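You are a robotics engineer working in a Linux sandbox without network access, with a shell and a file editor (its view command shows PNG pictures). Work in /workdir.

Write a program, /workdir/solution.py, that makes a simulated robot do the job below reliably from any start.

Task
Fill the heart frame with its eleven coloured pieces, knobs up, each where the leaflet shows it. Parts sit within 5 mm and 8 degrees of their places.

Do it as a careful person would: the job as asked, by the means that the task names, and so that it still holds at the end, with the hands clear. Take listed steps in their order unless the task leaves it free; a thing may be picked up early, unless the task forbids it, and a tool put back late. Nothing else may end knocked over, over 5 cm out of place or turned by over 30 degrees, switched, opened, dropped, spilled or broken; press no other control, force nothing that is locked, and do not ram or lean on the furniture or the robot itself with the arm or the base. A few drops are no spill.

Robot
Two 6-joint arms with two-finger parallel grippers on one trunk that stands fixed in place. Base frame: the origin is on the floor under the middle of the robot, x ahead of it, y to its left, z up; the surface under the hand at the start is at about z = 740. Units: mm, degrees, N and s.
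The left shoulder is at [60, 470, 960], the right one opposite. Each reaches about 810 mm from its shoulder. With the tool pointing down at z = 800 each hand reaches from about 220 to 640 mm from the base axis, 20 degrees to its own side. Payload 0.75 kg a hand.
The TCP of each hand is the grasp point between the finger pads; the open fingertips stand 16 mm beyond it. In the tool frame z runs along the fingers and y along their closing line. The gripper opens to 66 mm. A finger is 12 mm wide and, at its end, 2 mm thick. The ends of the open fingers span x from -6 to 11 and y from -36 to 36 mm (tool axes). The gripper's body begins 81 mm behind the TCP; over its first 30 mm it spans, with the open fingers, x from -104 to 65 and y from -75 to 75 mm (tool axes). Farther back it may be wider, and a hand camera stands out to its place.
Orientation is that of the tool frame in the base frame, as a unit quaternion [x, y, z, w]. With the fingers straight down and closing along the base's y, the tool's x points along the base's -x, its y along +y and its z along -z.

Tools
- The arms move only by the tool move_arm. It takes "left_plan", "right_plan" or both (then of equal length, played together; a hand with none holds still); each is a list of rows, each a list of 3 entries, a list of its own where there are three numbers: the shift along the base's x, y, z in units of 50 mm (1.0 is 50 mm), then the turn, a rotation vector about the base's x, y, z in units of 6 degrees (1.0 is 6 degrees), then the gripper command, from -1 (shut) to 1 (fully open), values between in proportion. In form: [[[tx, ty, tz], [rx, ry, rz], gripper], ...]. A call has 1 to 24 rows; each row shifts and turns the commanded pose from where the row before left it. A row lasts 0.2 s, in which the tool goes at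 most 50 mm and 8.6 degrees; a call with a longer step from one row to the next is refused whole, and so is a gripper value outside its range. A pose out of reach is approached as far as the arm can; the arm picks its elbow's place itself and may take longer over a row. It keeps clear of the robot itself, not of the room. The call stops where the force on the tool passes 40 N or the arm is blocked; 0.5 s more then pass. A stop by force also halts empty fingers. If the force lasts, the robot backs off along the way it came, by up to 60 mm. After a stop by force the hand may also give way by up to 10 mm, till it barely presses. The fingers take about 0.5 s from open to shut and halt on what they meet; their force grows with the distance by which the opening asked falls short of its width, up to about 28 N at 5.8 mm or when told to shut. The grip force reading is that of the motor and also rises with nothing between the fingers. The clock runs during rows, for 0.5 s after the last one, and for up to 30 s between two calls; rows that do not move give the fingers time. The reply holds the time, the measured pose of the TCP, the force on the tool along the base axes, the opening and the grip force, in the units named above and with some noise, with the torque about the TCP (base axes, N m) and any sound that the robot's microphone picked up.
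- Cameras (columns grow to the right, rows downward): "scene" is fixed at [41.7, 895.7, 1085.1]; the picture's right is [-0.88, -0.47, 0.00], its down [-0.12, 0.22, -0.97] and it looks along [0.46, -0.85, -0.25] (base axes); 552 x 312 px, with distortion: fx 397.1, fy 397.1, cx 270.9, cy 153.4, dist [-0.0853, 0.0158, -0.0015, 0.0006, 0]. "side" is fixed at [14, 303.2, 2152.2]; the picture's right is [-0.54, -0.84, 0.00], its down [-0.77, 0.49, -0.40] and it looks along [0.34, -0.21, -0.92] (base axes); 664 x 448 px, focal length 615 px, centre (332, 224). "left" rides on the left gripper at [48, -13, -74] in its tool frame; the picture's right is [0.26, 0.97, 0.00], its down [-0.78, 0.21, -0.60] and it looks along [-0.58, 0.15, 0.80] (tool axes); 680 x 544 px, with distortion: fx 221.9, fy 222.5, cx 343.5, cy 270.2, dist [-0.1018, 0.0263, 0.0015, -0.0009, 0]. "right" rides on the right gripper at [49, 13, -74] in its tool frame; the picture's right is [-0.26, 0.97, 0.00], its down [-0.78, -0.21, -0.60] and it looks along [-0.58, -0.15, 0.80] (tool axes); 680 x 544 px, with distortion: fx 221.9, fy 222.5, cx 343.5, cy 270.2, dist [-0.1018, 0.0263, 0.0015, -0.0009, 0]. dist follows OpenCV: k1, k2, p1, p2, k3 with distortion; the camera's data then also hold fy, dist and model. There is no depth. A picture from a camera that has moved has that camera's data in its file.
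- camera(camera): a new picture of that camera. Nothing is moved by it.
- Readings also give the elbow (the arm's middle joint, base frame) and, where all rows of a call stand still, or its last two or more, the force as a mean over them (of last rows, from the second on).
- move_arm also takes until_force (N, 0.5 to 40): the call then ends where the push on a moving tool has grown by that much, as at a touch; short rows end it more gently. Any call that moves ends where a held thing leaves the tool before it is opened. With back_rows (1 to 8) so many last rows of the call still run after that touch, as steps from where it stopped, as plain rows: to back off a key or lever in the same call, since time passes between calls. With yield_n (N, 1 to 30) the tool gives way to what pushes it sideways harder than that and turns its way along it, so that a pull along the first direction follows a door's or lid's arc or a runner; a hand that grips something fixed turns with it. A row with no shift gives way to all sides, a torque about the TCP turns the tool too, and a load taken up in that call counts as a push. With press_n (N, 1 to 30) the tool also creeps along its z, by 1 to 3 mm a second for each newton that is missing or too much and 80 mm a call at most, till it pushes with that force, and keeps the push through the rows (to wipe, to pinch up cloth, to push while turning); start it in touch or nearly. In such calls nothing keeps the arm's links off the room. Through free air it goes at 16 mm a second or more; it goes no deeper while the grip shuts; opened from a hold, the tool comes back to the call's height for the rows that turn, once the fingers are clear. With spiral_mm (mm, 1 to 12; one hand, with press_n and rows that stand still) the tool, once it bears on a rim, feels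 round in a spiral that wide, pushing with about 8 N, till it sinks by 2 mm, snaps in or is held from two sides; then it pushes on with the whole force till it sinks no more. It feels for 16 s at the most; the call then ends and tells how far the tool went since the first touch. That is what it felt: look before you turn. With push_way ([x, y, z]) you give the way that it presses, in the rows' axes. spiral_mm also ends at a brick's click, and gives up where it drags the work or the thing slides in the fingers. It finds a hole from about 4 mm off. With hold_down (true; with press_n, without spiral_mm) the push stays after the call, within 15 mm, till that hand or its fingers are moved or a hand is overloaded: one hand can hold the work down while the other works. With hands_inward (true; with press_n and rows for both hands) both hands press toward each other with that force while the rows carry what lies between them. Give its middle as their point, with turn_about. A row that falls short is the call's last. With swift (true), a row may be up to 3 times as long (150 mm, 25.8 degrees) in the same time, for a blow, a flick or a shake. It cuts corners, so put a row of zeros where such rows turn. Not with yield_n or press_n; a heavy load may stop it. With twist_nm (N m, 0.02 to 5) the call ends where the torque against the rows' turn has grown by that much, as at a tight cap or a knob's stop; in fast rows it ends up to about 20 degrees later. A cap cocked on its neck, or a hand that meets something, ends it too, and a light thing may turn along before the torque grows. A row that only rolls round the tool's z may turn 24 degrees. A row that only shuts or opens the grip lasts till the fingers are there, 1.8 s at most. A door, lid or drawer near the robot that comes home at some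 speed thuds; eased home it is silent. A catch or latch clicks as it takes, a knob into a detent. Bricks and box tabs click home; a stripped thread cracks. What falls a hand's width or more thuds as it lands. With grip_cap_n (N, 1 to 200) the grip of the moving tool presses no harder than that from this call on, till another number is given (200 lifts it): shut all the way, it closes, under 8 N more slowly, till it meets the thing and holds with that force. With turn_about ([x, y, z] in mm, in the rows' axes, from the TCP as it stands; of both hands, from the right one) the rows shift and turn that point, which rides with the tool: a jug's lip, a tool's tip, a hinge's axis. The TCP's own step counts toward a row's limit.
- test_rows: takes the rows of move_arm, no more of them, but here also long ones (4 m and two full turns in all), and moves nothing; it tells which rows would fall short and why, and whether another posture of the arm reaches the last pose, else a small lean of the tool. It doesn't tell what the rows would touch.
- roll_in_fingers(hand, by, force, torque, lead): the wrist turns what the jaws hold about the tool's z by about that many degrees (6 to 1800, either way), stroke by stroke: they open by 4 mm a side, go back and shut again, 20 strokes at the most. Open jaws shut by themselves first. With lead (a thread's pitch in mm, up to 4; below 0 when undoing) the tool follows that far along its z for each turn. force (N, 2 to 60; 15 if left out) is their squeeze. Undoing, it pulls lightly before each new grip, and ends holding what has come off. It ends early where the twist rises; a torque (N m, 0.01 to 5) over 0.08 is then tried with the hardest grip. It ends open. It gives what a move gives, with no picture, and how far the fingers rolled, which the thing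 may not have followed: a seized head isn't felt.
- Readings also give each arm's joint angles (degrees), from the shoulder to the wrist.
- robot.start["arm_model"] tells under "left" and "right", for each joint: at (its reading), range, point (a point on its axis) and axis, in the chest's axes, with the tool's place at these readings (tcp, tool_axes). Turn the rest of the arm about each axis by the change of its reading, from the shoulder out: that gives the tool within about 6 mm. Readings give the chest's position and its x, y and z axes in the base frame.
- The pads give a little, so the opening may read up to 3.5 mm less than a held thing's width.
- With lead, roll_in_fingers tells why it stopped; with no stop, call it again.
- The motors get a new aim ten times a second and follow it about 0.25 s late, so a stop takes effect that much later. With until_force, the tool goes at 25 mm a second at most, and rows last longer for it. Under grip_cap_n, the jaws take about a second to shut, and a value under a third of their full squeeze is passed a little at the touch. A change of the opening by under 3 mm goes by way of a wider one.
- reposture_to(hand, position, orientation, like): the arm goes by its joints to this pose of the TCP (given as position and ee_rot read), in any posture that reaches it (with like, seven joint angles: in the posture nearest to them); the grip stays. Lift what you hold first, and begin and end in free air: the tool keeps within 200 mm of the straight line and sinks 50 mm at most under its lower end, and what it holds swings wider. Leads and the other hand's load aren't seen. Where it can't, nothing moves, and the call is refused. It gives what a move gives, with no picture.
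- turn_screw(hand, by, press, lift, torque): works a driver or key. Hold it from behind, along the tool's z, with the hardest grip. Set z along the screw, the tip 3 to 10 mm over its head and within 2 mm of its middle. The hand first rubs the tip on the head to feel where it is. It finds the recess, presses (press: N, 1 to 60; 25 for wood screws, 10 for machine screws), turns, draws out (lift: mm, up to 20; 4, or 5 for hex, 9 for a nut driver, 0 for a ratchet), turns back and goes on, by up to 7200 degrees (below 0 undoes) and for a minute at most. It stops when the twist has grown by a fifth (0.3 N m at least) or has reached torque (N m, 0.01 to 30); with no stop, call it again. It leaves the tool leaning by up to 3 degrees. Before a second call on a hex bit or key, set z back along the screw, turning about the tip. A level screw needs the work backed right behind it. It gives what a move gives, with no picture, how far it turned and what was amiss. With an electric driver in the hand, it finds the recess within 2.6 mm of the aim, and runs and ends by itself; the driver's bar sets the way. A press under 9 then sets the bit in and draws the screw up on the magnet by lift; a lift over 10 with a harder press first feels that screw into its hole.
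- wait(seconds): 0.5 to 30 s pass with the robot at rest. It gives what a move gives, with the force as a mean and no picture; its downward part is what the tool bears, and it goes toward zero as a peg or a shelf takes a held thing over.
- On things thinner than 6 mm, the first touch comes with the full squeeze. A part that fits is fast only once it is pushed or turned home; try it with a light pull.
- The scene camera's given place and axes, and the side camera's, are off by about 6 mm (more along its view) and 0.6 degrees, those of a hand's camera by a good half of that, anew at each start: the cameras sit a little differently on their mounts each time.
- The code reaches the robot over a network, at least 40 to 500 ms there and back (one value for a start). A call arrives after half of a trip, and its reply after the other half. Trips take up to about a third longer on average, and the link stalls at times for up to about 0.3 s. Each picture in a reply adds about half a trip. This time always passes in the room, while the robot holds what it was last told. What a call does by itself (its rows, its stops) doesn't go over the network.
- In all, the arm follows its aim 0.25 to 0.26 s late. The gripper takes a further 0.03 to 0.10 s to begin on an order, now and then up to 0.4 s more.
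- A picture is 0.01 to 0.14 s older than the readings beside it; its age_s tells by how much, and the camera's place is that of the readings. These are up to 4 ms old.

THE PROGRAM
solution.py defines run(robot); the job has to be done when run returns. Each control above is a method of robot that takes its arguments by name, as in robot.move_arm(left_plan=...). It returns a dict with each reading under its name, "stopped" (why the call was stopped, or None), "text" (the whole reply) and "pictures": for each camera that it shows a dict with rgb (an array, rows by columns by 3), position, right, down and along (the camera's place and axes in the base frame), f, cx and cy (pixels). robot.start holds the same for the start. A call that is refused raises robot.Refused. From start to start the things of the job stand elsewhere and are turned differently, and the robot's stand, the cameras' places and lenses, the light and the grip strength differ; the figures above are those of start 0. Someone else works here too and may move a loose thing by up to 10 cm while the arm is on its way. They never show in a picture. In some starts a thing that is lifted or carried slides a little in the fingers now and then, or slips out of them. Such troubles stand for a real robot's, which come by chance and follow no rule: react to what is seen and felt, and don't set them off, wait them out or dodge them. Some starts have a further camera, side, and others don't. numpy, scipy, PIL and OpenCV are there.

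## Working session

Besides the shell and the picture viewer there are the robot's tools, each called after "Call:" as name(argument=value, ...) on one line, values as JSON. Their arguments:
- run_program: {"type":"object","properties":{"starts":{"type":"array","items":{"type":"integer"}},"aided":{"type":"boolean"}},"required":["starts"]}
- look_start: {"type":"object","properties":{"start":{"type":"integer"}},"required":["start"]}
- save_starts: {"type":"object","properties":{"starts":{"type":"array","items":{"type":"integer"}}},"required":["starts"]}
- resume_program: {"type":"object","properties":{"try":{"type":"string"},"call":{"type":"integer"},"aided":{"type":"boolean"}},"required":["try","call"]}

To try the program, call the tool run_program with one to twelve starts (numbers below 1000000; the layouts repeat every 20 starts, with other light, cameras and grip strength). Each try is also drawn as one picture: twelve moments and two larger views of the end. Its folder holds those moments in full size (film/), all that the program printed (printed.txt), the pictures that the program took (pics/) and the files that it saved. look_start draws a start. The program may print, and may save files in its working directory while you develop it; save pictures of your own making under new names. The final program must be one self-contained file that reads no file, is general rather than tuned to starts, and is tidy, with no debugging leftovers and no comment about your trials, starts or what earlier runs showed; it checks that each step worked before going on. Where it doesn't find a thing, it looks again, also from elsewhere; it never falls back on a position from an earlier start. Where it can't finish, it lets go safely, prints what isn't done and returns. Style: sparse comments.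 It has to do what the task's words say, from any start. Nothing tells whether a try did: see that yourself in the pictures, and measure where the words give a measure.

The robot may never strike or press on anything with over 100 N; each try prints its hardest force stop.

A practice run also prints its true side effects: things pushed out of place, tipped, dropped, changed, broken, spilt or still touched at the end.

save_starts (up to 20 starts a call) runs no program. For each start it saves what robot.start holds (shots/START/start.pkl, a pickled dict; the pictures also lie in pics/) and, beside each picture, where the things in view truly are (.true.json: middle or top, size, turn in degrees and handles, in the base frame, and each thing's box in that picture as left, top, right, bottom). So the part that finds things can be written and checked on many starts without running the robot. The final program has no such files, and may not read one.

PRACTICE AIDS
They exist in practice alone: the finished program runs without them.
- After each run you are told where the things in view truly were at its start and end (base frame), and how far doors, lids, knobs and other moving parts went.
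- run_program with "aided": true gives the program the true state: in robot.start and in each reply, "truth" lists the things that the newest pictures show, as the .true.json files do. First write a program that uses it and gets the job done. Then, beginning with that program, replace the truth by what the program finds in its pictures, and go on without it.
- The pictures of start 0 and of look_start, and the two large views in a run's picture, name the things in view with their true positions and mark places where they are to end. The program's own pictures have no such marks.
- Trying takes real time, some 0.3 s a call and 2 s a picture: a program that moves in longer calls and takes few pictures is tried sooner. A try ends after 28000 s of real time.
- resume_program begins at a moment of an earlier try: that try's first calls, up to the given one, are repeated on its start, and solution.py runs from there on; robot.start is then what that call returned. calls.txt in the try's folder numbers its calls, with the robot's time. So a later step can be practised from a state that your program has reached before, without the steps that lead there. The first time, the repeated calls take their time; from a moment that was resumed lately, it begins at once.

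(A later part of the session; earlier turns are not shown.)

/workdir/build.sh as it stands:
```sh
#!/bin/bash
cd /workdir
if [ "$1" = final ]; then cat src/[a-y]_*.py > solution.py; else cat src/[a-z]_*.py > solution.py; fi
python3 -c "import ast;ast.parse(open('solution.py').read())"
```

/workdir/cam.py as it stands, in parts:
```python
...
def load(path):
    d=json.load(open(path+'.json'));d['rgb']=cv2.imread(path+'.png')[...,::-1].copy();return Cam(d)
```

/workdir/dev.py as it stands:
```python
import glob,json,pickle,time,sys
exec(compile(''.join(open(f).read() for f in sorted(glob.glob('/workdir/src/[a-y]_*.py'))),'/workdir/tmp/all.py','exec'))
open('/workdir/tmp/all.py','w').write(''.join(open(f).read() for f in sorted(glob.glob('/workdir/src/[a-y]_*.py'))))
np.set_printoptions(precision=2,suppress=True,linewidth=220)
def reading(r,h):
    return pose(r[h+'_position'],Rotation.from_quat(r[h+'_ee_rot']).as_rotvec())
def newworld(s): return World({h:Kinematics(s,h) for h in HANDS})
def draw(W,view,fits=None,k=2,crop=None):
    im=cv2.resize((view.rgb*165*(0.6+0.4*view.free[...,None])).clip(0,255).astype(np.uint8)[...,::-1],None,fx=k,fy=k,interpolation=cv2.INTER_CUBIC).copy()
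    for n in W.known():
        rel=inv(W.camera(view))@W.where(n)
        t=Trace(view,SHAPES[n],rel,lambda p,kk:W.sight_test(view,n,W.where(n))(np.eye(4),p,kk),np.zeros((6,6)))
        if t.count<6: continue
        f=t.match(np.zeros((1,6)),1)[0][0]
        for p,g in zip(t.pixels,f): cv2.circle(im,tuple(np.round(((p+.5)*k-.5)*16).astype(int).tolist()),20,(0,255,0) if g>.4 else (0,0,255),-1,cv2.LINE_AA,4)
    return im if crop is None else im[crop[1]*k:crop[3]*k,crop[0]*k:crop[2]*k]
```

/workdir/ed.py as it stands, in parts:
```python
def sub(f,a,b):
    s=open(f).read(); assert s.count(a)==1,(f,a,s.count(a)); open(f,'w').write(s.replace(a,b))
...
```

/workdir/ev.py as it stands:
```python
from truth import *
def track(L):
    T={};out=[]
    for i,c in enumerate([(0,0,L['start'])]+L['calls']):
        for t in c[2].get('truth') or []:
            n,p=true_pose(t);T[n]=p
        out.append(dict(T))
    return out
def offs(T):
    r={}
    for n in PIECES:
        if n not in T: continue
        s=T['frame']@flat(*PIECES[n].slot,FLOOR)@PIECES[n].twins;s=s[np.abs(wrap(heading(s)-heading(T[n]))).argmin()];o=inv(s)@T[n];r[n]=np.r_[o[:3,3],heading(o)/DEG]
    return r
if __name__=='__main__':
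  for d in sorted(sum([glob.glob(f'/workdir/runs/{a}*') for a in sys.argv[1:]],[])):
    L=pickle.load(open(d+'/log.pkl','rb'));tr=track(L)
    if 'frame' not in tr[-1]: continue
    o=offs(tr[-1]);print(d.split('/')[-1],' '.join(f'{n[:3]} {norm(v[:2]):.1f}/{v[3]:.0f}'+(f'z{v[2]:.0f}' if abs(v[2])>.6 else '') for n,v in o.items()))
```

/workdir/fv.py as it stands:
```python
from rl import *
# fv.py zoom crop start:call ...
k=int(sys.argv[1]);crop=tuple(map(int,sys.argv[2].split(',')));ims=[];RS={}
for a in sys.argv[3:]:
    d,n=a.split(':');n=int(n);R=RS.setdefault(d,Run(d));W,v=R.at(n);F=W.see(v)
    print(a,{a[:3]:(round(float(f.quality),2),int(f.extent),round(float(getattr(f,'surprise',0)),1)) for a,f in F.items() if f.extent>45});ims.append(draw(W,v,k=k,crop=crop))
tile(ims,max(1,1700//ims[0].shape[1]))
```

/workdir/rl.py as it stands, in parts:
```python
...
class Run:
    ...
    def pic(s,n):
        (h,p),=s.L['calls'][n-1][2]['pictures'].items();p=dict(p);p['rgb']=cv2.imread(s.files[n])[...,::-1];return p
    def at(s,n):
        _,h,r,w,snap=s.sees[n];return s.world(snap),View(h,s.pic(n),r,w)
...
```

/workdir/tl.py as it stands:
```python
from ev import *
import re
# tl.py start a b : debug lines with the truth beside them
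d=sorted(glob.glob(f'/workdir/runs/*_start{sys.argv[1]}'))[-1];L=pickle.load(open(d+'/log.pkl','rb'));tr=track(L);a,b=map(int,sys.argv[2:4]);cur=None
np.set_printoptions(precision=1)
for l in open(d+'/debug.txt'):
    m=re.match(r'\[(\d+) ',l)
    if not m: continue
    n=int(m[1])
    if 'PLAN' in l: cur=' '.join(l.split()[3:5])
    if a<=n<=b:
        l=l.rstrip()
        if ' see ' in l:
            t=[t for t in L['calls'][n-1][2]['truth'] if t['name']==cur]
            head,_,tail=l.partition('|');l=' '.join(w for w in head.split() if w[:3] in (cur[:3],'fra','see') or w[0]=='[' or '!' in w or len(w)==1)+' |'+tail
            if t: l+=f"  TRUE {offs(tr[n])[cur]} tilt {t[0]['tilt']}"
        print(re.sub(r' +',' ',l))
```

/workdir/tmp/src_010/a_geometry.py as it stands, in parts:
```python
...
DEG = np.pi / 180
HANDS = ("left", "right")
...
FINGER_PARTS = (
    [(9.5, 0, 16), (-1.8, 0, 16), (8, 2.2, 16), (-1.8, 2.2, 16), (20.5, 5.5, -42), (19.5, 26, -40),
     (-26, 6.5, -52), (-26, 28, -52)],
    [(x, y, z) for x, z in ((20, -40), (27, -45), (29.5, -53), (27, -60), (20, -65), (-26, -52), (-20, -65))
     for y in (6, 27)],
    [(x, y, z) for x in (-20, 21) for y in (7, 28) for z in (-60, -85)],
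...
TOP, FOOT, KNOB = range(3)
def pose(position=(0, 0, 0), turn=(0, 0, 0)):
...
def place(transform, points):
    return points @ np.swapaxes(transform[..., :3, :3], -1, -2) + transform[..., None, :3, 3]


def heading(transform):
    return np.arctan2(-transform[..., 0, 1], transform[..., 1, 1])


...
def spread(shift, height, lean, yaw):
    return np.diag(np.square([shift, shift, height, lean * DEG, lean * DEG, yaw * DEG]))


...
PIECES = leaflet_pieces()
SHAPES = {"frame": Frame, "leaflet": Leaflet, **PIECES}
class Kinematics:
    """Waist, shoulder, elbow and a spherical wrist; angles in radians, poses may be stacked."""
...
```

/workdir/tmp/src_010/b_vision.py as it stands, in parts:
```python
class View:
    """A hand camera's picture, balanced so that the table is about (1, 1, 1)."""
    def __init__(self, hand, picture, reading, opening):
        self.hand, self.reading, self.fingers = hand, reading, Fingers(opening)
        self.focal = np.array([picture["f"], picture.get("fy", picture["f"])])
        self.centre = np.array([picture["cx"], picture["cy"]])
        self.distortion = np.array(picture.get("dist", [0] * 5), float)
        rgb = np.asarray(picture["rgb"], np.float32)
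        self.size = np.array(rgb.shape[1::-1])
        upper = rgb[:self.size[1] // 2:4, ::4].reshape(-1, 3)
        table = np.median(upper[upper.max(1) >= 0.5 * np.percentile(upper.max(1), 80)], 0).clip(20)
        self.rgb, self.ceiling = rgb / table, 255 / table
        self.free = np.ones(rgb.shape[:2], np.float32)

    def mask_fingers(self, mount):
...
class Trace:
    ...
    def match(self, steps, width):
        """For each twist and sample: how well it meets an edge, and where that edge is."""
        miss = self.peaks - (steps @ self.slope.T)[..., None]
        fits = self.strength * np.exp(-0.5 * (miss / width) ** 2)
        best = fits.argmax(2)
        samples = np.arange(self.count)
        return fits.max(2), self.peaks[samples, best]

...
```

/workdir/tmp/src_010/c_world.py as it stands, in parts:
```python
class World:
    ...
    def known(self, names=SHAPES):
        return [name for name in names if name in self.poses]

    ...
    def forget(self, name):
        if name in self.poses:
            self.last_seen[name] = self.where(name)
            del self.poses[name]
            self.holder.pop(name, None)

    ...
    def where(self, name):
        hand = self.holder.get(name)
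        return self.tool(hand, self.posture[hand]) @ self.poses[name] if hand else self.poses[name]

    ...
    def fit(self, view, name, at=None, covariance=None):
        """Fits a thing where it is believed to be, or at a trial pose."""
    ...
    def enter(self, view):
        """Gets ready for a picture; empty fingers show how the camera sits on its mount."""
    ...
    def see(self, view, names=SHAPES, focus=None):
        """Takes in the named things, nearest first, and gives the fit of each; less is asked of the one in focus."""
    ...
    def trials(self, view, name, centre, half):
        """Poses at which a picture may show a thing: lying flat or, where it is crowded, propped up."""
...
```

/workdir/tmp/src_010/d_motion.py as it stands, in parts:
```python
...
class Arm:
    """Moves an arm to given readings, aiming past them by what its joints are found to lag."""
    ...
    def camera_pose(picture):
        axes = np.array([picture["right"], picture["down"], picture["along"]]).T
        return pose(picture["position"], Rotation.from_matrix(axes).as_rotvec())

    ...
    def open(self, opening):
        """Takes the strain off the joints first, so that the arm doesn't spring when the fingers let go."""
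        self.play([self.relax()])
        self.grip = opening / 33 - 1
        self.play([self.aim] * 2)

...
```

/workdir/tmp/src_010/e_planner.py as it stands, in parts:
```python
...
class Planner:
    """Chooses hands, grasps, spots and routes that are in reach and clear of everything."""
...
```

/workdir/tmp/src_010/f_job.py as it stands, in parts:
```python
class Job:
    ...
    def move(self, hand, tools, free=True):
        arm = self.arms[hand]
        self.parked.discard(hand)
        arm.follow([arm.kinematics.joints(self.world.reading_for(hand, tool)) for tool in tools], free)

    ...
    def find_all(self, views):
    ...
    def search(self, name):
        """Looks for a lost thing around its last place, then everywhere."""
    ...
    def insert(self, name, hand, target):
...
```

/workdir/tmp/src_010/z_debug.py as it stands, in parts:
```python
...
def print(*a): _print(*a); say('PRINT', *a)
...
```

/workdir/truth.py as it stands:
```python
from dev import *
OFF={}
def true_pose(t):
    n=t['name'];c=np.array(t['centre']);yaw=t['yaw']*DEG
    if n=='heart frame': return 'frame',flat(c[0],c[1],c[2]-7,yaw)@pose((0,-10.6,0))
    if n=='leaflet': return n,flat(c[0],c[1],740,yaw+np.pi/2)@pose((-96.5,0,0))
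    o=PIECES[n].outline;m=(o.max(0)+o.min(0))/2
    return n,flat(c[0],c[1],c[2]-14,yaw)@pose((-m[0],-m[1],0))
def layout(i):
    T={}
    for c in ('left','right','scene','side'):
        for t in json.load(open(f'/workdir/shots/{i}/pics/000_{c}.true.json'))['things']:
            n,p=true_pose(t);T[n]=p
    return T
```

```bash
cd /workdir && ./build.sh && python3 - <<'E'
import pickle,re,collections
O=pickle.load(open('runs/012_start34/exp.pkl','rb'))
print(collections.Counter(re.sub(r'[\d.]+','N',re.sub(r'row [\d, ]+\(','(',o[-1]))[:120] for o in O).most_common(20))
T={}
for h,y,z,yaw,lean,bs,t in O:
    m=re.search(r"\(row (\d+): ([^;]*);",t)
    T.setdefault((h,y,z,lean),[]).append('  - ' if not m else (f"{bs[int(m[1])-1][0,3]:3.0f}"+('b' if 'body' in m[2] else '?')))
print(list(range(-120,181,30)))
for k,v in T.items(): print(f'{str(k):26s}',' '.join(v))
E
```

```text
[("right hand would fall short: (row N: the arm would meet the robot's body; short by N mm and N degrees; no clear posture ", 289), ('every row is in reach', 153), ("left hand would fall short: (row N: the arm would meet the robot's body; short by N mm and N degrees; no clear posture r", 127), ('right hand would fall short: (row N: joint N at its end (N is at the shoulder); short by N mm and N degrees; no clear po', 36), ('right hand would fall short: (row N: the arm would meet the other arm; short by N mm and N degrees; another posture of t', 34), ('right hand would fall short: (row N: the arm would meet the other arm; short by N mm and N degrees; no clear posture rea', 24), ("right hand would fall short: (row N: the arm can't take that pose from this posture; short by N mm and N degrees; no cle", 10), ('right hand would fall short: (row N: joint N at its end (N is at the shoulder); short by N mm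 and N degrees; another pos', 7), ('left hand would fall short: (row N: joint N at its end (N is at the shoulder); short by N mm and N degrees; no clear pos', 5), ("left hand would fall short: (row N: the arm can't take that pose from this posture; short by N mm and N degrees; no clea", 3), ('left hand would fall short: (row N: joint N at its end (N is at the shoulder); short by N mm and N degrees; another post', 3), ('right hand would fall short: (row N: the arm is stretched; short by N mm and N degrees; another posture of the arm reach', 1), ('right hand would fall short: (row N: the arm is stretched; short by N mm and N degrees; no clear posture reaches the las', 1)]
[-120, -90, -60, -30, 0, 30, 60, 90, 120, 150, 180]
('right', 0, 765, -30)     330? 250b 220b 370? 370? 370? 370? 370? 370? 370? 370?
('right', 0, 765, 0)       360? 230b 240b 220b 200b 220b 230b 230b 230b 220b 200b
('right', 0, 765, 30)      370? 370? 370? 260b 270b 260b 260b 240b 220b 200b 370?
('right', 0, 820, -30)     340? 220b 210b 200b 370? 370? 370? 370? 370? 370? 370?
('right', 0, 820, 0)       370? 370? 370? 370? 360? 360? 360? 360? 360? 360? 360?
('right', 0, 820, 30)      370? 370? 370? 370? 370? 220b 220b 220b 210b 200b 370?
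('right', 0, 950, -30)     360? 310? 280? 370? 370? 370? 370? 370? 370? 370? 370?
('right', 0, 950, 0)       370? 370? 370? 370? 370? 370? 370? 370? 370? 370? 370?
('right', 0, 950, 30)      370? 370? 370? 370? 370? 370? 370? 370? 280? 260? 370?
('right', 113, 765, -30)   280? 250b 220b 200b 180b 200b 220b 240b 260b 310b 330b
('right', 113, 765, 0)     290? 230b 240b 220b 200b 220b 240b 230b 230b 220b 200b
('right', 113, 765, 30)    300? 250b 260b 260b 270b 260b 370? 370? 220b 200b 180b
('right', 113, 820, -30)   260? 220b 210b 200b 190b 200b 210b 220b 220b 210b 190b
('right', 113, 820, 0)     290? 220b 220b 210b 180b 200b 220b 220b 210b 200b 180b
('right', 113, 820, 30)    300? 220b 230b 220b 190b 220b 230b 220b 210b 200b 180b
('right', 113, 950, -30)   270?   -    -    -    -  250? 330? 370? 370? 370? 370?
('right', 113, 950, 0)     290?   -    -    -    -    -    -    -    -    -    - 
('right', 113, 950, 30)    370? 370? 370? 370?   -    -    -    -    -    -    - 
('right', 280, 765, -30)   270b 250b 220b 200b 180b 200b 220b 240b 260b 310b 330b
('right', 280, 765, 0)     240b 230b 240b 220b 200b 220b 240b 230b 230b 220b 200b
('right', 280, 765, 30)    220b 250b 260b 260b 270b 360? 370? 240b 220b 200b 180b
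('right', 280, 820, -30)   240b 220b 210b 200b 190b 200b 210b 220b 220b 210b 190b
('right', 280, 820, 0)     220b 220b 220b 210b 180b 200b 220b 220b 210b 200b 180b
('right', 280, 820, 30)    210b 220b 230b 220b 190b 220b 370? 220b 210b 200b 180b
('right', 280, 950, -30)   170?   -    -    -    -    -    -    -    -    -    - 
('right', 280, 950, 0)     180?   -    -    -    -    -    -    -    -    -    - 
('right', 280, 950, 30)    190?   -    -    -    -    -    -    -    -    -    - 
('right', 400, 765, -30)   270b 250b 220b 200b 180b 200b 220b 240b 260b 310b 330b
('right', 400, 765, 0)     240b 230b 240b 220b 200b 220b 240b 230b 230b 220b 260b
('right', 400, 765, 30)    220b 250b 260b 260b 270? 260b 260b 240b 220b 200b 180b
('right', 400, 820, -30)   250b 230b 210b 200b 190b 200b 210b 220b 220b 240b 310b
('right', 400, 820, 0)     220b 220b 220b 210b 190b 200b 220b 220b 220b 210b 200b
('right', 400, 820, 30)    210b 220b 230b 240b 230b 370? 240b 230b 210b 200b 180b
('right', 400, 950, -30)   150b   -    -    -    -    -    -    -    -    -  150b
('right', 400, 950, 0)       -    -    -    -    -    -    -    -    -    -    - 
('right', 400, 950, 30)      -    -    -  150b 150b   -  150b   -    -    -    - 
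('right', 500, 765, -30)   260b 250b 220b 200b 180b 200b 220b 240b 260b 310b 370?
('right', 500, 765, 0)     240b 240b 240b 220b 230b 230b 240b 240b 230b 260b 370?
('right', 500, 765, 30)    220b 250b 260b 270? 370? 260b 260b 240b 220b 200b 370?
('right', 500, 820, -30)   250b 220b 210b 200b 190b 200b 210b 230b 250b 300b 370?
('right', 500, 820, 0)     230b 230b 230b 200b 210b 210b 230b 220b 220b 220b 370?
('right', 500, 820, 30)    210b 230b 250b 370? 370? 250b 250b 220b 210b 200b 370?
('right', 500, 950, -30)   150b 150b   -    -    -    -  150b 160b 170b 190b 370?
('right', 500, 950, 0)       -  150b   -    -    -    -  150b   -    -    -  370?
('right', 500, 950, 30)    150b 160b 170b 160b 160b 170b 150b 150b   -    -  370?
('left', 113, 765, -30)    270b 250b 220b 200b 180b 200b 220b 240b 260b 310b 330b
('left', 113, 765, 0)      300? 230b 240b 230b 200b 220b 240b 230b 230b 220b 200b
('left', 113, 765, 30)     310? 250b 260b 250b 270b 260b 260b 370? 220b 200b 180b
('left', 113, 820, -30)    270? 220b 210b 200b 190b 200b 210b 220b 220b 210b 190b
('left', 113, 820, 0)      300? 210b 210b 200b 180b 200b 210b 210b 210b 200b 180b
('left', 113, 820, 30)     300? 220b 220b 210b 190b 210b 220b 220b 210b 200b 180b
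('left', 113, 950, -30)    280?   -    -    -    -    -    -    -    -    -    - 
('left', 113, 950, 0)      300?   -    -    -    -    -    -    -    -    -    - 
('left', 113, 950, 30)     290?   -    -    -    -    -    -    -    -    -    - 
('left', 400, 765, -30)    270b 250b 220b 200b 180b 200b 220b 240b 260b 310b 330b
('left', 400, 765, 0)      240b 230b 240b 220b 200b 220b 240b 230b 230b 220b 260b
('left', 400, 765, 30)     220b 250b 260b 250b 270b 370? 260b 240b 220b 200b 180b
('left', 400, 820, -30)    260b 230b 210b 200b 190b 200b 210b 220b 220b 240b 310b
('left', 400, 820, 0)      210b 220b 220b 210b 190b 200b 210b 220b 210b 210b 200b
('left', 400, 820, 30)     210b 220b 230b 240b 240b 370? 230b 230b 210b 200b 180b
('left', 400, 950, -30)      -    -    -    -    -    -    -    -    -    -    - 
('left', 400, 950, 0)        -    -    -    -    -    -    -    -    -    -    - 
('left', 400, 950, 30)       -    -    -  150b 150b   -  150b   -    -    -    - 
```

```bash
cd /workdir && cat > tmp/plat.py <<'E'
import sys;sys.path.insert(0,'/workdir')
from truth import *
import re
O=pickle.load(open('runs/012_start34/exp.pkl','rb'))
L=pickle.load(open('runs/010_start34/log.pkl','rb'));S=reading(L['calls'][129][2],'right');print('stuck',S.round(2),heading(S)/DEG)
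ok=[];bad=[]
for h,y,z,yaw,lean,bs,t in O:
    m=re.search(r"\(row (\d+): ([^;]*); short by ([\d.]+)",t)
    if m and 'body' in m[2] and int(m[1])>2 and y<300:
        ok.append(bs[int(m[1])-2]);bad.append(bs[int(m[1])-1])
ok=np.array(ok);bad=np.array(bad);print(len(ok))
B=Planner.BODY
fing=np.array([(x,s*(y+33),z) for s in(1,-1) for p in FINGER_PARTS for x,y,z in p],float)
def dense(P):
    return np.vstack([P]+[(P[:,None]*t+P[None]*(1-t)).reshape(-1,3) for t in (.25,.5)])
for nm,P in (('body',B),('body+fing',np.vstack([B,fing])),('dense',np.vstack([dense(B),dense(fing)]))):
  best=[]
  for Z in range(800,880,5):
    def d(T):
        p=place(T,P);return np.maximum(p[...,0]-170,p[...,2]-Z).min(-1)
    db=d(bad);do=d(ok);best.append((db.std(),Z,db.min(),db.mean(),db.max(),d(S)))
  print(nm,*[np.round(b,1) for b in sorted(best)[:3]],sep='\n  ')
E
python3 tmp/plat.py
```

```text
stuck [[   0.9     0.01    0.43  290.7 ]
 [  -0.04   -1.      0.09 -112.7 ]
 [   0.42   -0.1    -0.9   793.3 ]
 [   0.      0.      0.      1.  ]] -179.69343761316773
208
body
  [ 19.1 875.  -64.9 -15.2  28.2 -29.2]
  [ 19.1 870.  -59.9 -12.1  33.2 -24.2]
  [ 19.5 865.  -54.9  -9.1  38.2 -19.2]
body+fing
  [  9.6 800.  -16.9   9.2  38.1  14.8]
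  [ 10.2 805.  -21.9   7.3  33.1   9.8]
  [ 10.6 810.  -26.9   5.7  28.1   4.8]
dense
  [  7.6 800.  -16.9   5.8  28.6  14.8]
  [  7.9 805.  -21.9   3.7  23.6   9.8]
  [  8.3 810.  -26.9   2.1  18.6   4.8]
```

```bash
cd /workdir && cat >> tmp/plat.py <<'E'
print('grid')
P=np.vstack([dense(B),dense(fing)])
pb=place(bad,P);ps=place(S,P)
res=[]
for X in range(130,200,5):
  for Z in range(770,860,5):
    def d(p):
        a=p[...,0]-X;b=p[...,2]-Z
        return np.where((a>0)&(b>0),np.hypot(a,b),np.maximum(a,b)).min(-1)
    db=d(pb);res.append((db.std(),X,Z,db.min(),db.mean(),db.max(),d(ps)))
print(*[np.round(b,1) for b in sorted(res)[:6]],sep='\n')
# sparse model
tips=np.array([(0,-35,16),(0,35,16)],float)
for nm,P in (('B+tips',np.vstack([B,tips])),):
  pb=place(bad,P);ps=place(S,P);res=[]
  for X in range(130,200,5):
   for Z in range(770,860,5):
    def d(p): return np.maximum(p[...,0]-X,p[...,2]-Z).min(-1)
    db=d(pb);res.append((db.std(),X,Z,db.min(),db.mean(),db.max(),d(ps)))
  print(nm,*[np.round(b,1) for b in sorted(res)[:6]],sep='\n')
E
python3 tmp/plat.py | tail -15
```

```text
  [  8.3 810.  -26.9   2.1  18.6   4.8]
grid
[  7.6 190.  820.  -36.9 -14.2   8.6  -5.2]
[  7.6 195.  825.  -41.9 -19.2   3.6 -10.2]
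[  7.6 185.  815.  -31.9  -9.2  13.9  -0.2]
[  7.7 180.  810.  -26.9  -4.1  20.2   4.8]
[  7.9 190.  825.  -41.9 -16.3   3.6 -10.2]
[  7.9 195.  830.  -46.9 -21.3  -1.4 -15.2]
B+tips
[ 10.3 160.  770.   12.   32.4  53.7  44.8]
[ 10.3 165.  775.    7.   27.4  48.7  39.8]
[ 10.3 170.  780.    2.   22.4  43.7  34.8]
[ 10.3 175.  785.   -3.   17.4  38.7  29.8]
[ 10.3 185.  795.  -13.    7.4  28.7  19.8]
[ 10.3 190.  800.  -18.    2.4  23.7  14.8]
```

```bash
cd /workdir && python3 - <<'E'
import pickle,glob,collections
C=collections.defaultdict(list)
for d in sorted(glob.glob('runs/0[01][089]_*')):
    try: L=pickle.load(open(d+'/log.pkl','rb'))
    except: continue
    for i,(k,kw,r) in enumerate(L['calls'],1):
        for key,v in r.items():
            if not key.startswith(('left_','right_','chest')) and key not in('t','truth','pictures','stopped'): C[key].append((d[5:],i,v))
for k,v in C.items(): print(k,len(v),collections.Counter(x[0] for x in v).most_common(8),*v[:6],sep='\n   ')
E
```

```text
right joints allow a turn about the tool's z of
   3577
   [('010_start34', 446), ('010_start36', 246), ('009_start30', 242), ('008_start22', 236), ('010_start32', 231), ('009_start31', 209), ('010_start33', 202), ('010_start38', 201)]
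   ('008_start21', 1, [170.0, -170.0])
   ('008_start21', 11, [160.0, -190.0])
   ('008_start21', 13, [150.0, -200.0])
   ('008_start21', 15, [110.0, -240.0])
   ('008_start21', 17, [120.0, -220.0])
   ('008_start21', 19, [250.0, -100.0])
left joints allow a turn about the tool's z of
   2783
   [('009_start27', 286), ('008_start21', 198), ('009_start25', 194), ('009_start26', 192), ('009_start44', 191), ('009_start31', 173), ('010_start37', 168), ('009_start28', 160)]
   ('008_start21', 2, [180.0, -160.0])
   ('008_start21', 4, [200.0, -150.0])
   ('008_start21', 6, [240.0, -110.0])
   ('008_start21', 8, [220.0, -120.0])
   ('008_start21', 10, [170.0, -170.0])
   ('008_start21', 49, [120.0, -220.0])
taken
   2060
   [('010_start34', 140), ('008_start22', 132), ('009_start27', 129), ('009_start31', 129), ('008_start21', 127), ('009_start25', 116), ('009_start26', 116), ('009_start30', 115)]
   ('008_start21', 3, '')
   ('008_start21', 5, '')
   ('008_start21', 7, '')
   ('008_start21', 9, '')
   ('008_start21', 12, '')
   ('008_start21', 14, '')
left hand out of reach, approached as far as the arm can
   1
   [('009_start29', 1)]
   ('009_start29', 265, "row 2 (row 2: the arm would meet the robot's body; short by 3.0 mm and 0.0 degrees)")
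stopped in row 15 (right hand)
   1
   [('009_start31', 1)]
   ('009_start31', 347, 'the held thing left the tool; the commanded pose is now the measured one')
stopped in row 1 (right hand)
   1
   [('010_start32', 1)]
   ('010_start32', 252, 'the held thing left the tool; the commanded pose is now the measured one')
right hand out of reach, approached as far as the arm can
   80
   [('010_start34', 80)]
   ('010_start34', 95, "row 2 (row 2: the arm would meet the robot's body; short by 4.0 mm and 0.0 degrees)")
   ('010_start34', 103, "row 2 (row 2: the arm would meet the robot's body; short by 4.0 mm and 0.0 degrees)")
   ('010_start34', 114, "row 3 (row 3: the arm would meet the robot's body; short by 4.0 mm and 0.0 degrees)")
   ('010_start34', 125, "row 2 (row 2: the arm would meet the robot's body; short by 3.0 mm and 0.0 degrees)")
   ('010_start34', 132, "row 1 (row 1: the arm would meet the robot's body; short by 24.0 mm and 0.0 degrees)")
   ('010_start34', 133, "row 1 (row 1: the arm would meet the robot's body; short by 7.0 mm and 1.0 degrees)")
```

```bash
cd /workdir && nproc && cat ed.py dev.py truth.py t2.py | head -120
```

```text
2
def sub(f,a,b):
    s=open(f).read(); assert s.count(a)==1,(f,a,s.count(a)); open(f,'w').write(s.replace(a,b))
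def between(f,a,b,new):
    s=open(f).read(); i=s.index(a); j=s.index(b,i) if b else len(s); open(f,'w').write(s[:i]+new+s[j:])
G,V,W,M,P,J,Z=['/workdir/src/'+n for n in 'a_geometry.py b_vision.py c_world.py d_motion.py e_planner.py f_job.py z_debug.py'.split()]
import glob,json,pickle,time,sys
exec(compile(''.join(open(f).read() for f in sorted(glob.glob('/workdir/src/[a-y]_*.py'))),'/workdir/tmp/all.py','exec'))
open('/workdir/tmp/all.py','w').write(''.join(open(f).read() for f in sorted(glob.glob('/workdir/src/[a-y]_*.py'))))
np.set_printoptions(precision=2,suppress=True,linewidth=220)
def reading(r,h):
    return pose(r[h+'_position'],Rotation.from_quat(r[h+'_ee_rot']).as_rotvec())
def newworld(s): return World({h:Kinematics(s,h) for h in HANDS})
def draw(W,view,fits=None,k=2,crop=None):
    im=cv2.resize((view.rgb*165*(0.6+0.4*view.free[...,None])).clip(0,255).astype(np.uint8)[...,::-1],None,fx=k,fy=k,interpolation=cv2.INTER_CUBIC).copy()
    for n in W.known():
        rel=inv(W.camera(view))@W.where(n)
        t=Trace(view,SHAPES[n],rel,lambda p,kk:W.sight_test(view,n,W.where(n))(np.eye(4),p,kk),np.zeros((6,6)))
        if t.count<6: continue
        f=t.match(np.zeros((1,6)),1)[0][0]
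        for p,g in zip(t.pixels,f): cv2.circle(im,tuple(np.round(((p+.5)*k-.5)*16).astype(int).tolist()),20,(0,255,0) if g>.4 else (0,0,255),-1,cv2.LINE_AA,4)
    return im if crop is None else im[crop[1]*k:crop[3]*k,crop[0]*k:crop[2]*k]
from dev import *
OFF={}
def true_pose(t):
    n=t['name'];c=np.array(t['centre']);yaw=t['yaw']*DEG
    if n=='heart frame': return 'frame',flat(c[0],c[1],c[2]-7,yaw)@pose((0,-10.6,0))
    if n=='leaflet': return n,flat(c[0],c[1],740,yaw+np.pi/2)@pose((-96.5,0,0))
    o=PIECES[n].outline;m=(o.max(0)+o.min(0))/2
    return n,flat(c[0],c[1],c[2]-14,yaw)@pose((-m[0],-m[1],0))
def layout(i):
    T={}
    for c in ('left','right','scene','side'):
        for t in json.load(open(f'/workdir/shots/{i}/pics/000_{c}.true.json'))['things']:
            n,p=true_pose(t);T[n]=p
    return T
from truth import *
for i in range(20):
    s=pickle.load(open(f'shots/{i}/start.pkl','rb'));W=newworld(s);T=layout(i);P=Planner(W)
    for n,p in T.items(): W.put(n,p,np.eye(6))
    P.mark_tabletop();out=[];t0=time.time()
    for n in PIECES:
        if n not in T: out.append('?');continue
        o=''
        for k in range(3):
            try: h,g,t,f=P.transfer(n,W.poses['frame']@flat(*PIECES[n].slot,FLOOR),OPENING)
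            except Setback: o+='X';break
            o+=h[0]+str(round(np.arcsin(-g[2,0])/DEG))+('' if f else '>');W.poses[n]=t
            if f:break
        out.append(o)
    print(i,'L' if 'leaflet' in T else ' ',' '.join(out),round(time.time()-t0))
```

```bash
cd /workdir && cat > t6.py <<'E'
# compare white balances on logged views
from rl import *
def old(rgb):
    upper = rgb[:272:4, ::4].reshape(-1, 3)
    return np.median(upper[upper.max(1) >= 0.5 * np.percentile(upper.max(1), 80)], 0).clip(20)
def new(rgb):
    upper = rgb[:300:4, ::4].reshape(-1, 3).clip(1)
    value = upper.max(1)
    lit = upper[(value >= 0.4 * np.percentile(value, 80)) & (value < 250)]
    tints, cast = np.log(lit[:, ::2] / lit[:, 1:2]), np.zeros(2)
    for width in (0.3, 0.2, 0.12, 0.08, 0.05):
        weights = np.exp(-0.5 * np.square((tints - cast) / width).sum(1)) + 1e-12
        cast = weights @ tints / weights.sum()
    grey = lit[weights > 0.3 * weights.max()]
    return np.exp([cast[0], 0, cast[1]]) * np.median(grey[:, 1])
if __name__=='__main__':
  rows=[]
  for d in list(range(25,40))+[44]:
    R=Run(d) if d!=34 else None
    if d==34:
        import shutil,os
        for x in ('011','012'):
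            if os.path.exists(f'runs/{x}_start34'): shutil.move(f'runs/{x}_start34',f'runs/{x}_exp')
        R=Run(d)
    for n in R.files:
        rgb=np.float32(R.pic(n)['rgb']);a,b=old(rgb),new(rgb)
        rows.append((d,n,*a,*b))
  rows=np.array(rows);np.save('tmp/wb.npy',rows)
  a,b=rows[:,2:5],rows[:,5:8];ch=np.log(a/a[:,1:2])-np.log(b/b[:,1:2]);br=np.log(a[:,1]/b[:,1])
  print(len(rows),'chroma diff pct',np.percentile(np.abs(ch).max(1),[50,90,99,100]),'bright',np.percentile(br,[0,1,10,50,90,99,100]))
  print('cast range',np.percentile(np.log(b/b[:,1:2]),[0,1,50,99,100],axis=0))
  for i in np.argsort(-np.abs(ch).max(1))[:25]: print(rows[i].round())
E
time python3 t6.py
```

```text
1733 chroma diff pct [0.01 0.03 0.14 0.27] bright [-0.32 -0.12 -0.03  0.    0.02  0.18  0.38]
cast range [[-0.1   0.    0.01]
 [-0.1   0.    0.02]
 [-0.01  0.    0.1 ]
 [ 0.13  0.    0.15]
 [ 0.14  0.    0.16]]
[ 30. 440. 155. 125. 178. 180. 172. 186.]
[ 34. 395. 149. 122. 138. 115. 119. 136.]
[ 34. 283. 161. 133. 150. 125. 130. 150.]
[ 34. 307. 162. 135. 152. 127. 132. 152.]
[ 34. 357. 154. 129. 145. 122. 126. 144.]
[ 34. 332. 156. 131. 145. 122. 126. 144.]
[ 27. 509. 146. 125. 161. 153. 160. 181.]
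[ 44. 444. 160. 135. 159. 167. 170. 184.]
[ 34. 258. 136. 119. 135. 113. 117. 134.]
[ 30. 203. 192. 156. 165. 169. 162. 176.]
[ 44. 434. 164. 142. 165. 170. 173. 187.]
[ 34. 305. 145. 128. 146. 122. 126. 144.]
[ 34. 330. 148. 131. 149. 125. 129. 148.]
[ 34. 379. 139. 123. 140. 117. 121. 139.]
[ 34. 355. 159. 141. 161. 131. 136. 157.]
[ 34. 281. 139. 124. 141. 118. 122. 140.]
[ 34. 235. 151. 145. 144. 118. 122. 140.]
[ 44. 429. 157. 139. 163. 162. 165. 178.]
[ 30. 433. 159. 139. 172. 169. 162. 175.]
[ 39. 370. 165. 148. 180. 168. 172. 197.]
[ 30. 199. 188. 158. 170. 171. 164. 178.]
[ 32. 198. 166. 156. 175. 148. 158. 175.]
[ 25. 403. 169. 154. 186. 164. 169. 194.]
[ 34. 381. 135. 124. 142. 118. 122. 140.]
[ 32. 203. 189. 179. 201. 167. 178. 197.]
real	0m38.263s
user	0m35.767s
sys	0m1.166s
```

```bash
cd /workdir && cat > t7.py <<'E'
# fit qualities on all logged views -> tmp/q_<tag>.pkl
from rl import *
from multiprocessing import Pool
def one(d):
    R=Run(d);out={}
    for n in R.sees:
        W,v=R.at(n);held=list(W.holder);F=W.see(v)
        for a,f in F.items():
            if f.extent>45: out[d,n,a,a in held]=float(f.quality)
    return out
if __name__=='__main__':
    Q={}
    for o in Pool(2).map(one,list(range(25,40))+[44],1): Q.update(o)
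    pickle.dump(Q,open(f'tmp/q_{sys.argv[1]}.pkl','wb'))
E
export OMP_NUM_THREADS=1 OPENBLAS_NUM_THREADS=1; time python3 t7.py old
python3 - <<'E'
from ed import *
sub(V,'''        upper = rgb[:self.size[1] // 2:4, ::4].reshape(-1, 3)
        table = np.median(upper[upper.max(1) >= 0.5 * np.percentile(upper.max(1), 80)], 0).clip(20)
        self.rgb, self.ceiling = rgb / table, 255 / table
        self.free = np.ones(rgb.shape[:2], np.float32)
''','''        table = self.commonest_grey(rgb[:int(0.55 * self.size[1]):4, ::4].reshape(-1, 3).clip(1))
        self.rgb, self.ceiling = rgb / table, 255 / table
        self.free = np.ones(rgb.shape[:2], np.float32)

    @staticmethod
    def commonest_grey(samples):
        value = samples.max(1)
        lit = samples[(value >= 0.4 * np.percentile(value, 80)) & (value <= max(249, np.percentile(value, 30)))]
        tints, cast = np.log(lit / lit[:, 1:2]), np.zeros(3)
        for width in (0.3, 0.2, 0.12, 0.08, 0.05):
            weights = np.exp(-0.5 * np.square((tints - cast) / width).sum(1)) + 1e-12
            cast = weights @ tints / weights.sum()
        return np.float32(np.exp(cast) * np.median(lit[weights > 0.3 * weights.max(), 1])).clip(20)
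''')
E
time python3 t7.py new
cat > t8.py <<'E'
import pickle,sys,numpy as np
A,B=[pickle.load(open(f'tmp/q_{t}.pkl','rb')) for t in sys.argv[1:3]]
K=[k for k in A if k in B];d=np.array([B[k]-A[k] for k in K]);print(len(K),d.mean(),(d>.1).sum(),(d<-.1).sum())
for n in sorted({k[2] for k in K}):
    a=np.array([(A[k],B[k]) for k in K if k[2]==n]);print(f'{n:16s}',len(a),a.mean(0).round(3),(a<.57).sum(0))
print([(K[i],round(A[K[i]],2),round(B[K[i]],2)) for i in np.argsort(d)[:12]])
print('held low',[(k[:3],round(B[k],2)) for k in K if k[3] and B[k]<.55])
E
python3 t8.py old new
```

```text
10315 0.001036796867022431 61 14
black quadrant   719 [0.855 0.854] [7 8]
blue rhomboid    831 [0.785 0.785] [47 47]
brown quadrant   725 [0.793 0.794] [49 48]
frame            1361 [0.811 0.813] [84 79]
green triangle   863 [0.806 0.804] [48 46]
leaflet          964 [0.896 0.897] [5 4]
orange quadrant  629 [0.823 0.821] [18 19]
pink wedge       516 [0.775 0.79 ] [22  7]
purple triangle  791 [0.807 0.81 ] [36 32]
red square       936 [0.831 0.832] [35 36]
teal wedge       435 [0.814 0.816] [8 8]
white triangle   759 [0.774 0.775] [48 47]
yellow triangle  786 [0.835 0.833] [28 29]
[((34, 283, 'red square', False), 0.61, 0.22), ((34, 283, 'green triangle', False), 0.52, 0.2), ((44, 444, 'pink wedge', True), 0.87, 0.63), ((30, 433, 'black quadrant', False), 0.9, 0.69), ((44, 449, 'pink wedge', False), 0.87, 0.73), ((38, 387, 'purple triangle', False), 0.82, 0.69), ((38, 376, 'yellow triangle', False), 0.84, 0.71), ((35, 180, 'blue rhomboid', True), 0.76, 0.63), ((39, 382, 'pink wedge', False), 0.9, 0.78), ((25, 315, 'brown quadrant', False), 0.72, 0.6), ((39, 309, 'blue rhomboid', False), 0.89, 0.77), ((27, 500, 'yellow triangle', False), 0.72, 0.61)]
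held low [((27, 210, 'white triangle'), 0.45), ((30, 218, 'white triangle'), 0.55), ((31, 268, 'white triangle'), 0.34), ((31, 270, 'white triangle'), 0.48), ((32, 271, 'brown quadrant'), 0.5), ((38, 219, 'brown quadrant'), 0.55)]
real	2m13.633s
user	4m13.668s
sys	0m1.261s

real	1m59.668s
user	3m43.564s
sys	0m0.877s
```

```bash
cd /workdir && python3 fv.py 1 0,0,680,420 44:444 30:433 31:268 32:271 38:283 38:285; python3 tl.py 38 275 312
```

```text
44:444 {'fra': (0.78, 504, 1.0), 'ora': (0.89, 459, 1.1), 'tea': (0.81, 354, 1.5), 'yel': (0.82, 288, 2.4), 'blu': (0.81, 510, 1.1), 'pin': (0.63, 182, 0.6), 'whi': (0.92, 168, 2.8), 'red': (0.91, 240, 1.7), 'pur': (0.89, 112, 0.8), 'gre': (0.68, 187, 0.5), 'lea': (0.95, 212, 1.3)}
30:433 {'fra': (0.84, 739, 0.9), 'blu': (0.78, 487, 2.2), 'pin': (0.75, 201, 1.1), 'whi': (0.81, 419, 3.4), 'pur': (0.88, 250, 3.7), 'ora': (0.84, 459, 1.3), 'tea': (0.78, 103, 2.0), 'bla': (0.69, 353, 1.5), 'bro': (0.87, 304, 2.3), 'lea': (0.81, 314, 0.7)}
31:268 {'fra': (0.85, 820, 0.6), 'whi': (0.34, 189, 1.5), 'gre': (0.79, 49, 0.3), 'lea': (0.94, 235, 0.2)}
32:271 {'fra': (0.8, 546, 0.5), 'bro': (0.5, 295, 1.7), 'pur': (0.89, 399, 1.4), 'gre': (0.91, 337, 0.6), 'blu': (0.6, 293, 1.9), 'whi': (0.89, 413, 0.5), 'lea': (0.92, 419, 0.4)}
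38:283 {'bla': (0.2, 293, 1.4)}
38:285 {}
[275 503s] lower 1 OK [-0.7 0.5 0.2 0.1 0.3] [-2.8, -2.7, 2.3]
[280 see r fra93 ora90 | TRUE [ 0.1 -1.2 0. 0. ] tilt 0
[280 509s] DONE orange quadrant [ 0.8 -0.3 0.1 0.4 0. ]
[280 509s] PLAN black quadrant left lean 20 stage [ 300. 25. 740. -160. 0.] from [ 678.4 567.4 739.9 -161.7 0. ]
[283 518s] norival black quadrant 283 NOT FOUND
[283 see l bla!20 | TRUE [-156.4 -135.9 -6. -4. ] tilt 0
[283 518s] PRINT black quadrant: it isn't where it was
[285 see l | TRUE [-156.4 -135.9 -6. -4. ] tilt 0
[285 521s] find black quadrant 285 NOT FOUND
[287 see l | TRUE [-156.4 -135.9 -6. -4. ] tilt 0
[287 525s] find black quadrant 287 NOT FOUND
[290 see l | TRUE [-156.4 -135.9 -6. -4. ] tilt 0
[290 534s] find black quadrant 290 NOT FOUND
[307 564s] find black quadrant 307 [301.4 105.5 740. -89.7 0. ]
[307 564s] PLAN black quadrant right lean -20 final from [301.4 105.5 740. -89.7 0. ]
[309 see r fra64 bla87 | TRUE [-156.4 -135.9 -6. -4. ] tilt 0
[311 see r fra!45 bla85 | TRUE [-156.4 -135.9 -6. -4. ] tilt 0
[312 576s] align 1 [-1.5 -0.5 -1.2 0.3 0. 0.1] -> [-0.4 -0.2 1.7 0.3 0.1 0.1]
```

View /workdir/tmp/a.png

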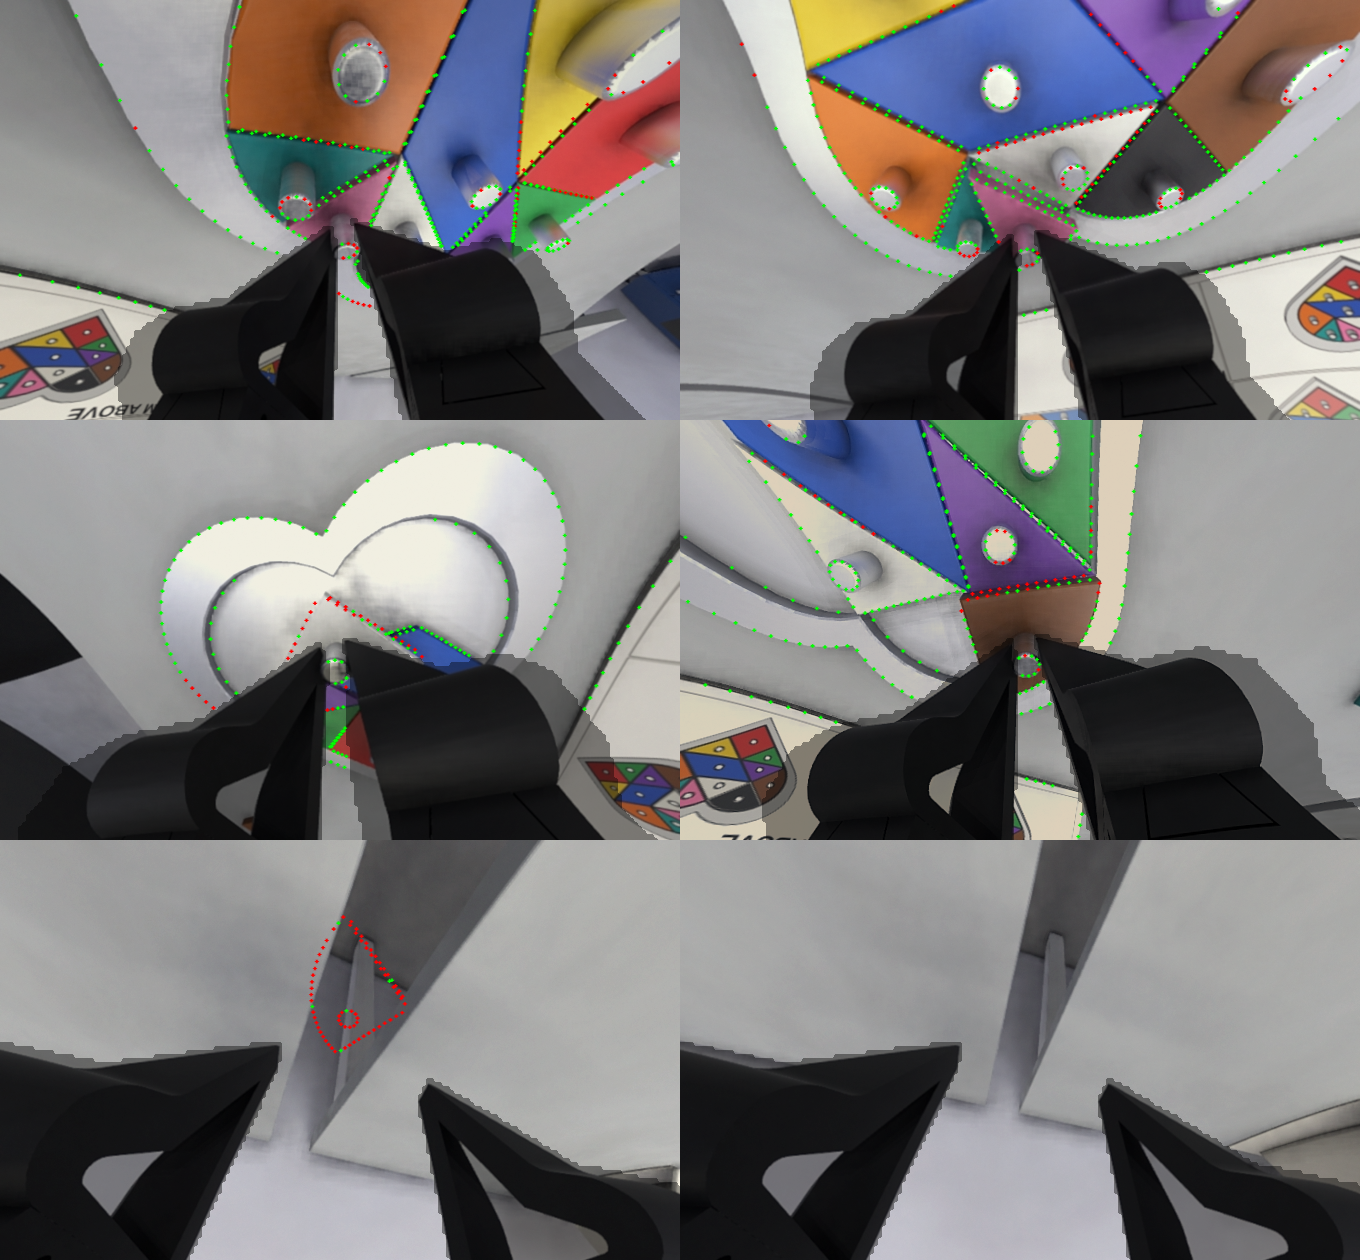

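```bash
cd /workdir && cat t4.py; head -20 runs/010_start38/debug.txt; cat > t9.py <<'E'
# survey replays: candidates for the grey pieces
from rl import *
from ev import track
def views_of(R,k=8):
    vs=[];arms={h:Arm(type('r',(),{'start':R.L['start']}),h,Kinematics(R.L['start'],h)) for h in HANDS}
    for n in list(R.files)[:k]:
        (h,p),=R.L['calls'][n-1][2]['pictures'].items();a=arms[h];p=R.pic(n)
        v=View(h,p,pose(-a.camera_shift)@a.camera_pose(p)@inv(a.mount),R.L['calls'][n-2][2][h+'_width']);v.n=n;vs.append(v)
    return vs
if __name__=='__main__':
  for d in sys.argv[1:]:
    R=Run(d);vs=views_of(R);J=Job(type('r',(),{'start':R.L['start']}));W=J.world;T=track(R.L)[18]
    J.find_all(vs)
    print(d,{n[:3]:int(norm((W.poses[n]-T[n])[:2,3])) if n in W.poses and n in T else '-' for n in SHAPES})
    for name in ('black quadrant','white triangle'):
        W.forget(name);others=[W.where(o)[:3,3] for o in W.known(PIECES)]
        for v in vs:
            W.enter(v)
            for score,at,pr in W.trials(v,name,*Job.AREA):
                f=W.fit(v,name,at,spread(4,5,9,5) if pr else spread(4,.2,.2,5))
                if f.quality>.5 and f.share>.45 and all(norm(at[:3,3]-o)>12 for o in others):
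                    k=f.trace.match(np.zeros((1,6)),1.5)[0][0];kind=f.trace.kind
                    print('  ',name[:3],v.n,'TRUE ' if norm((at-T[name])[:2,3])<25 else 'false',at[:2,3].round(),int(pr),f'score {score:.2f} q {f.quality:.2f} share {f.share:.2f} ext {f.extent:.0f} knob {k[kind==KNOB].mean() if (kind==KNOB).any() else -1:.2f}')
E
python3 t9.py 38
```

```text
from rl import *
for d,n,name in (('31',252,'blue rhomboid'),('25',315,'black quadrant'),('44',352,'black quadrant'),('26',358,'black quadrant'),('31',102,'green triangle'),('25',20,'red square'),('31',352,'orange quadrant'),('27',450,'white triangle'),('27',448,'white triangle')):
    R=Run(d);W,v=R.at(n)
    from ev import track,offs
    T=track(R.L)[n];near=(W.poses['frame']@inv(T['frame'])@T[name]);W.forget(name);t=time.time()
    ok=W.find(name,[v],near[:2,3],(160,160));print(d,n,name,ok,twist(inv(near)@W.poses[name])/np.repeat([1,DEG],3) if ok else '',round(time.time()-t,1))
[18 33s] find red square 18 [ 436.2 -504.4  740.1  108.     0. ]
[18 33s] find green triangle 18 [ 504.3  110.   740.  -177.3    0. ]
[18 33s] find yellow triangle 18 [304.9 302.8 740.  -27.7   0. ]
[18 33s] find purple triangle 18 [ 473.3 -352.4  740.   112.3    0. ]
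[18 33s] find blue rhomboid 18 [424.8 229.8 740.  -37.2   0. ]
[18 33s] find brown quadrant 18 [ 307.3 -284.4  740.   -17.7    0. ]
[18 33s] find orange quadrant 18 [652.8 200.7 740.  122.7   0. ]
[18 33s] find teal wedge 18 [361.7 126.8 740.   15.2   0. ]
[18 33s] find pink wedge 18 [ 582.1 -132.   740.    14.2    0. ]
[18 33s] find frame 18 [375.3 -86.7 740.  -86.3   0. ]
[18 33s] find leaflet [ 662.2 -144.8  740.3   -8.     0.6]
[18 33s] find white triangle 18 [ 561.7 -367.5  740.    15.5    0. ]
[18 33s] find black quadrant 18 [ 675.4  563.1  740.  -160.8    0. ]
[18 33s] PLAN red square right lean 0 final from [ 429.4 -515.6  740.2  108.3    0. ]
[20 68s] norival red square 20 NOT FOUND
[20 68s]   see r red68 pur88 whi!56 fra71 pin81 lea83 gre77 blu89
[22 71s]   see r red84 pur89 whi58 pin81 lea90
[23 73s]   align 1 [-2.3 -1.9 -2.3  0.2 -0.1  0.1] -> [-1.1 -0.5 -1.5  0.4 -0.2  0.1]
[25 76s]   align 1 [ 0.5 -1.4 -0.2 -0.5  0.   0. ] -> [ 0.5 -0.4 -0.1 -0.3 -0.1  0.2]
[30 82s]   see r red75 lea88 | red off [-432.4  -65.9   44.6   14.6    1.1] held [ 2.7  0.  29.5]
38 {'fra': 3, 'lea': 2, 'red': 3, 'gre': 4, 'yel': 3, 'pur': 3, 'blu': 4, 'whi': 7, 'bro': 3, 'ora': 4, 'bla': 590, 'tea': 4, 'pin': 5}
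   bla 7 false [672. 556.] 0 score 0.69 q 0.59 share 0.57 ext 46 knob 0.15
   whi 5 false [676. -64.] 0 score 0.50 q 0.58 share 0.78 ext 134 knob 0.13
   whi 5 false [678. -58.] 0 score 0.50 q 0.58 share 0.82 ext 143 knob 0.28
   whi 9 false [420.  24.] 1 score 0.74 q 0.50 share 0.64 ext 98 knob 0.32
   whi 9 false [316. -71.] 1 score 0.71 q 0.51 share 0.87 ext 221 knob 0.05
   whi 9 false [317. -64.] 1 score 0.71 q 0.52 share 0.89 ext 238 knob 0.04
   whi 9 false [318. -63.] 1 score 0.63 q 0.55 share 0.71 ext 188 knob 0.07
   whi 9 false [318. -57.] 1 score 0.63 q 0.54 share 0.73 ext 198 knob 0.05
   whi 12 TRUE  [ 562. -368.] 0 score 0.84 q 0.77 share 1.00 ext 100 knob 0.72
   whi 12 false [ 359. -156.] 1 score 0.59 q 0.55 share 0.71 ext 262 knob 0.02
   whi 12 false [ 358. -165.] 1 score 0.59 q 0.52 share 0.78 ext 292 knob 0.02
   whi 14 TRUE  [ 564. -368.] 0 score 0.86 q 0.73 share 1.00 ext 124 knob 0.76
   whi 14 TRUE  [ 572. -366.] 0 score 0.70 q 0.73 share 1.00 ext 123 knob 0.77
   whi 16 TRUE  [ 564. -368.] 0 score 0.85 q 0.74 share 0.62 ext 81 knob 0.47
   whi 18 false [301. -91.] 0 score 0.62 q 0.60 share 1.00 ext 211 knob 0.34
   whi 18 false [301. -91.] 1 score 0.62 q 0.61 share 1.00 ext 216 knob 0.55
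   whi 18 false [302. -92.] 1 score 0.62 q 0.62 share 1.00 ext 222 knob 0.49
   whi 18 false [ 472. -174.] 1 score 0.57 q 0.51 share 1.00 ext 127 knob 0.35
   whi 18 false [439.  12.] 1 score 0.53 q 0.63 share 0.58 ext 97 knob 0.38
```

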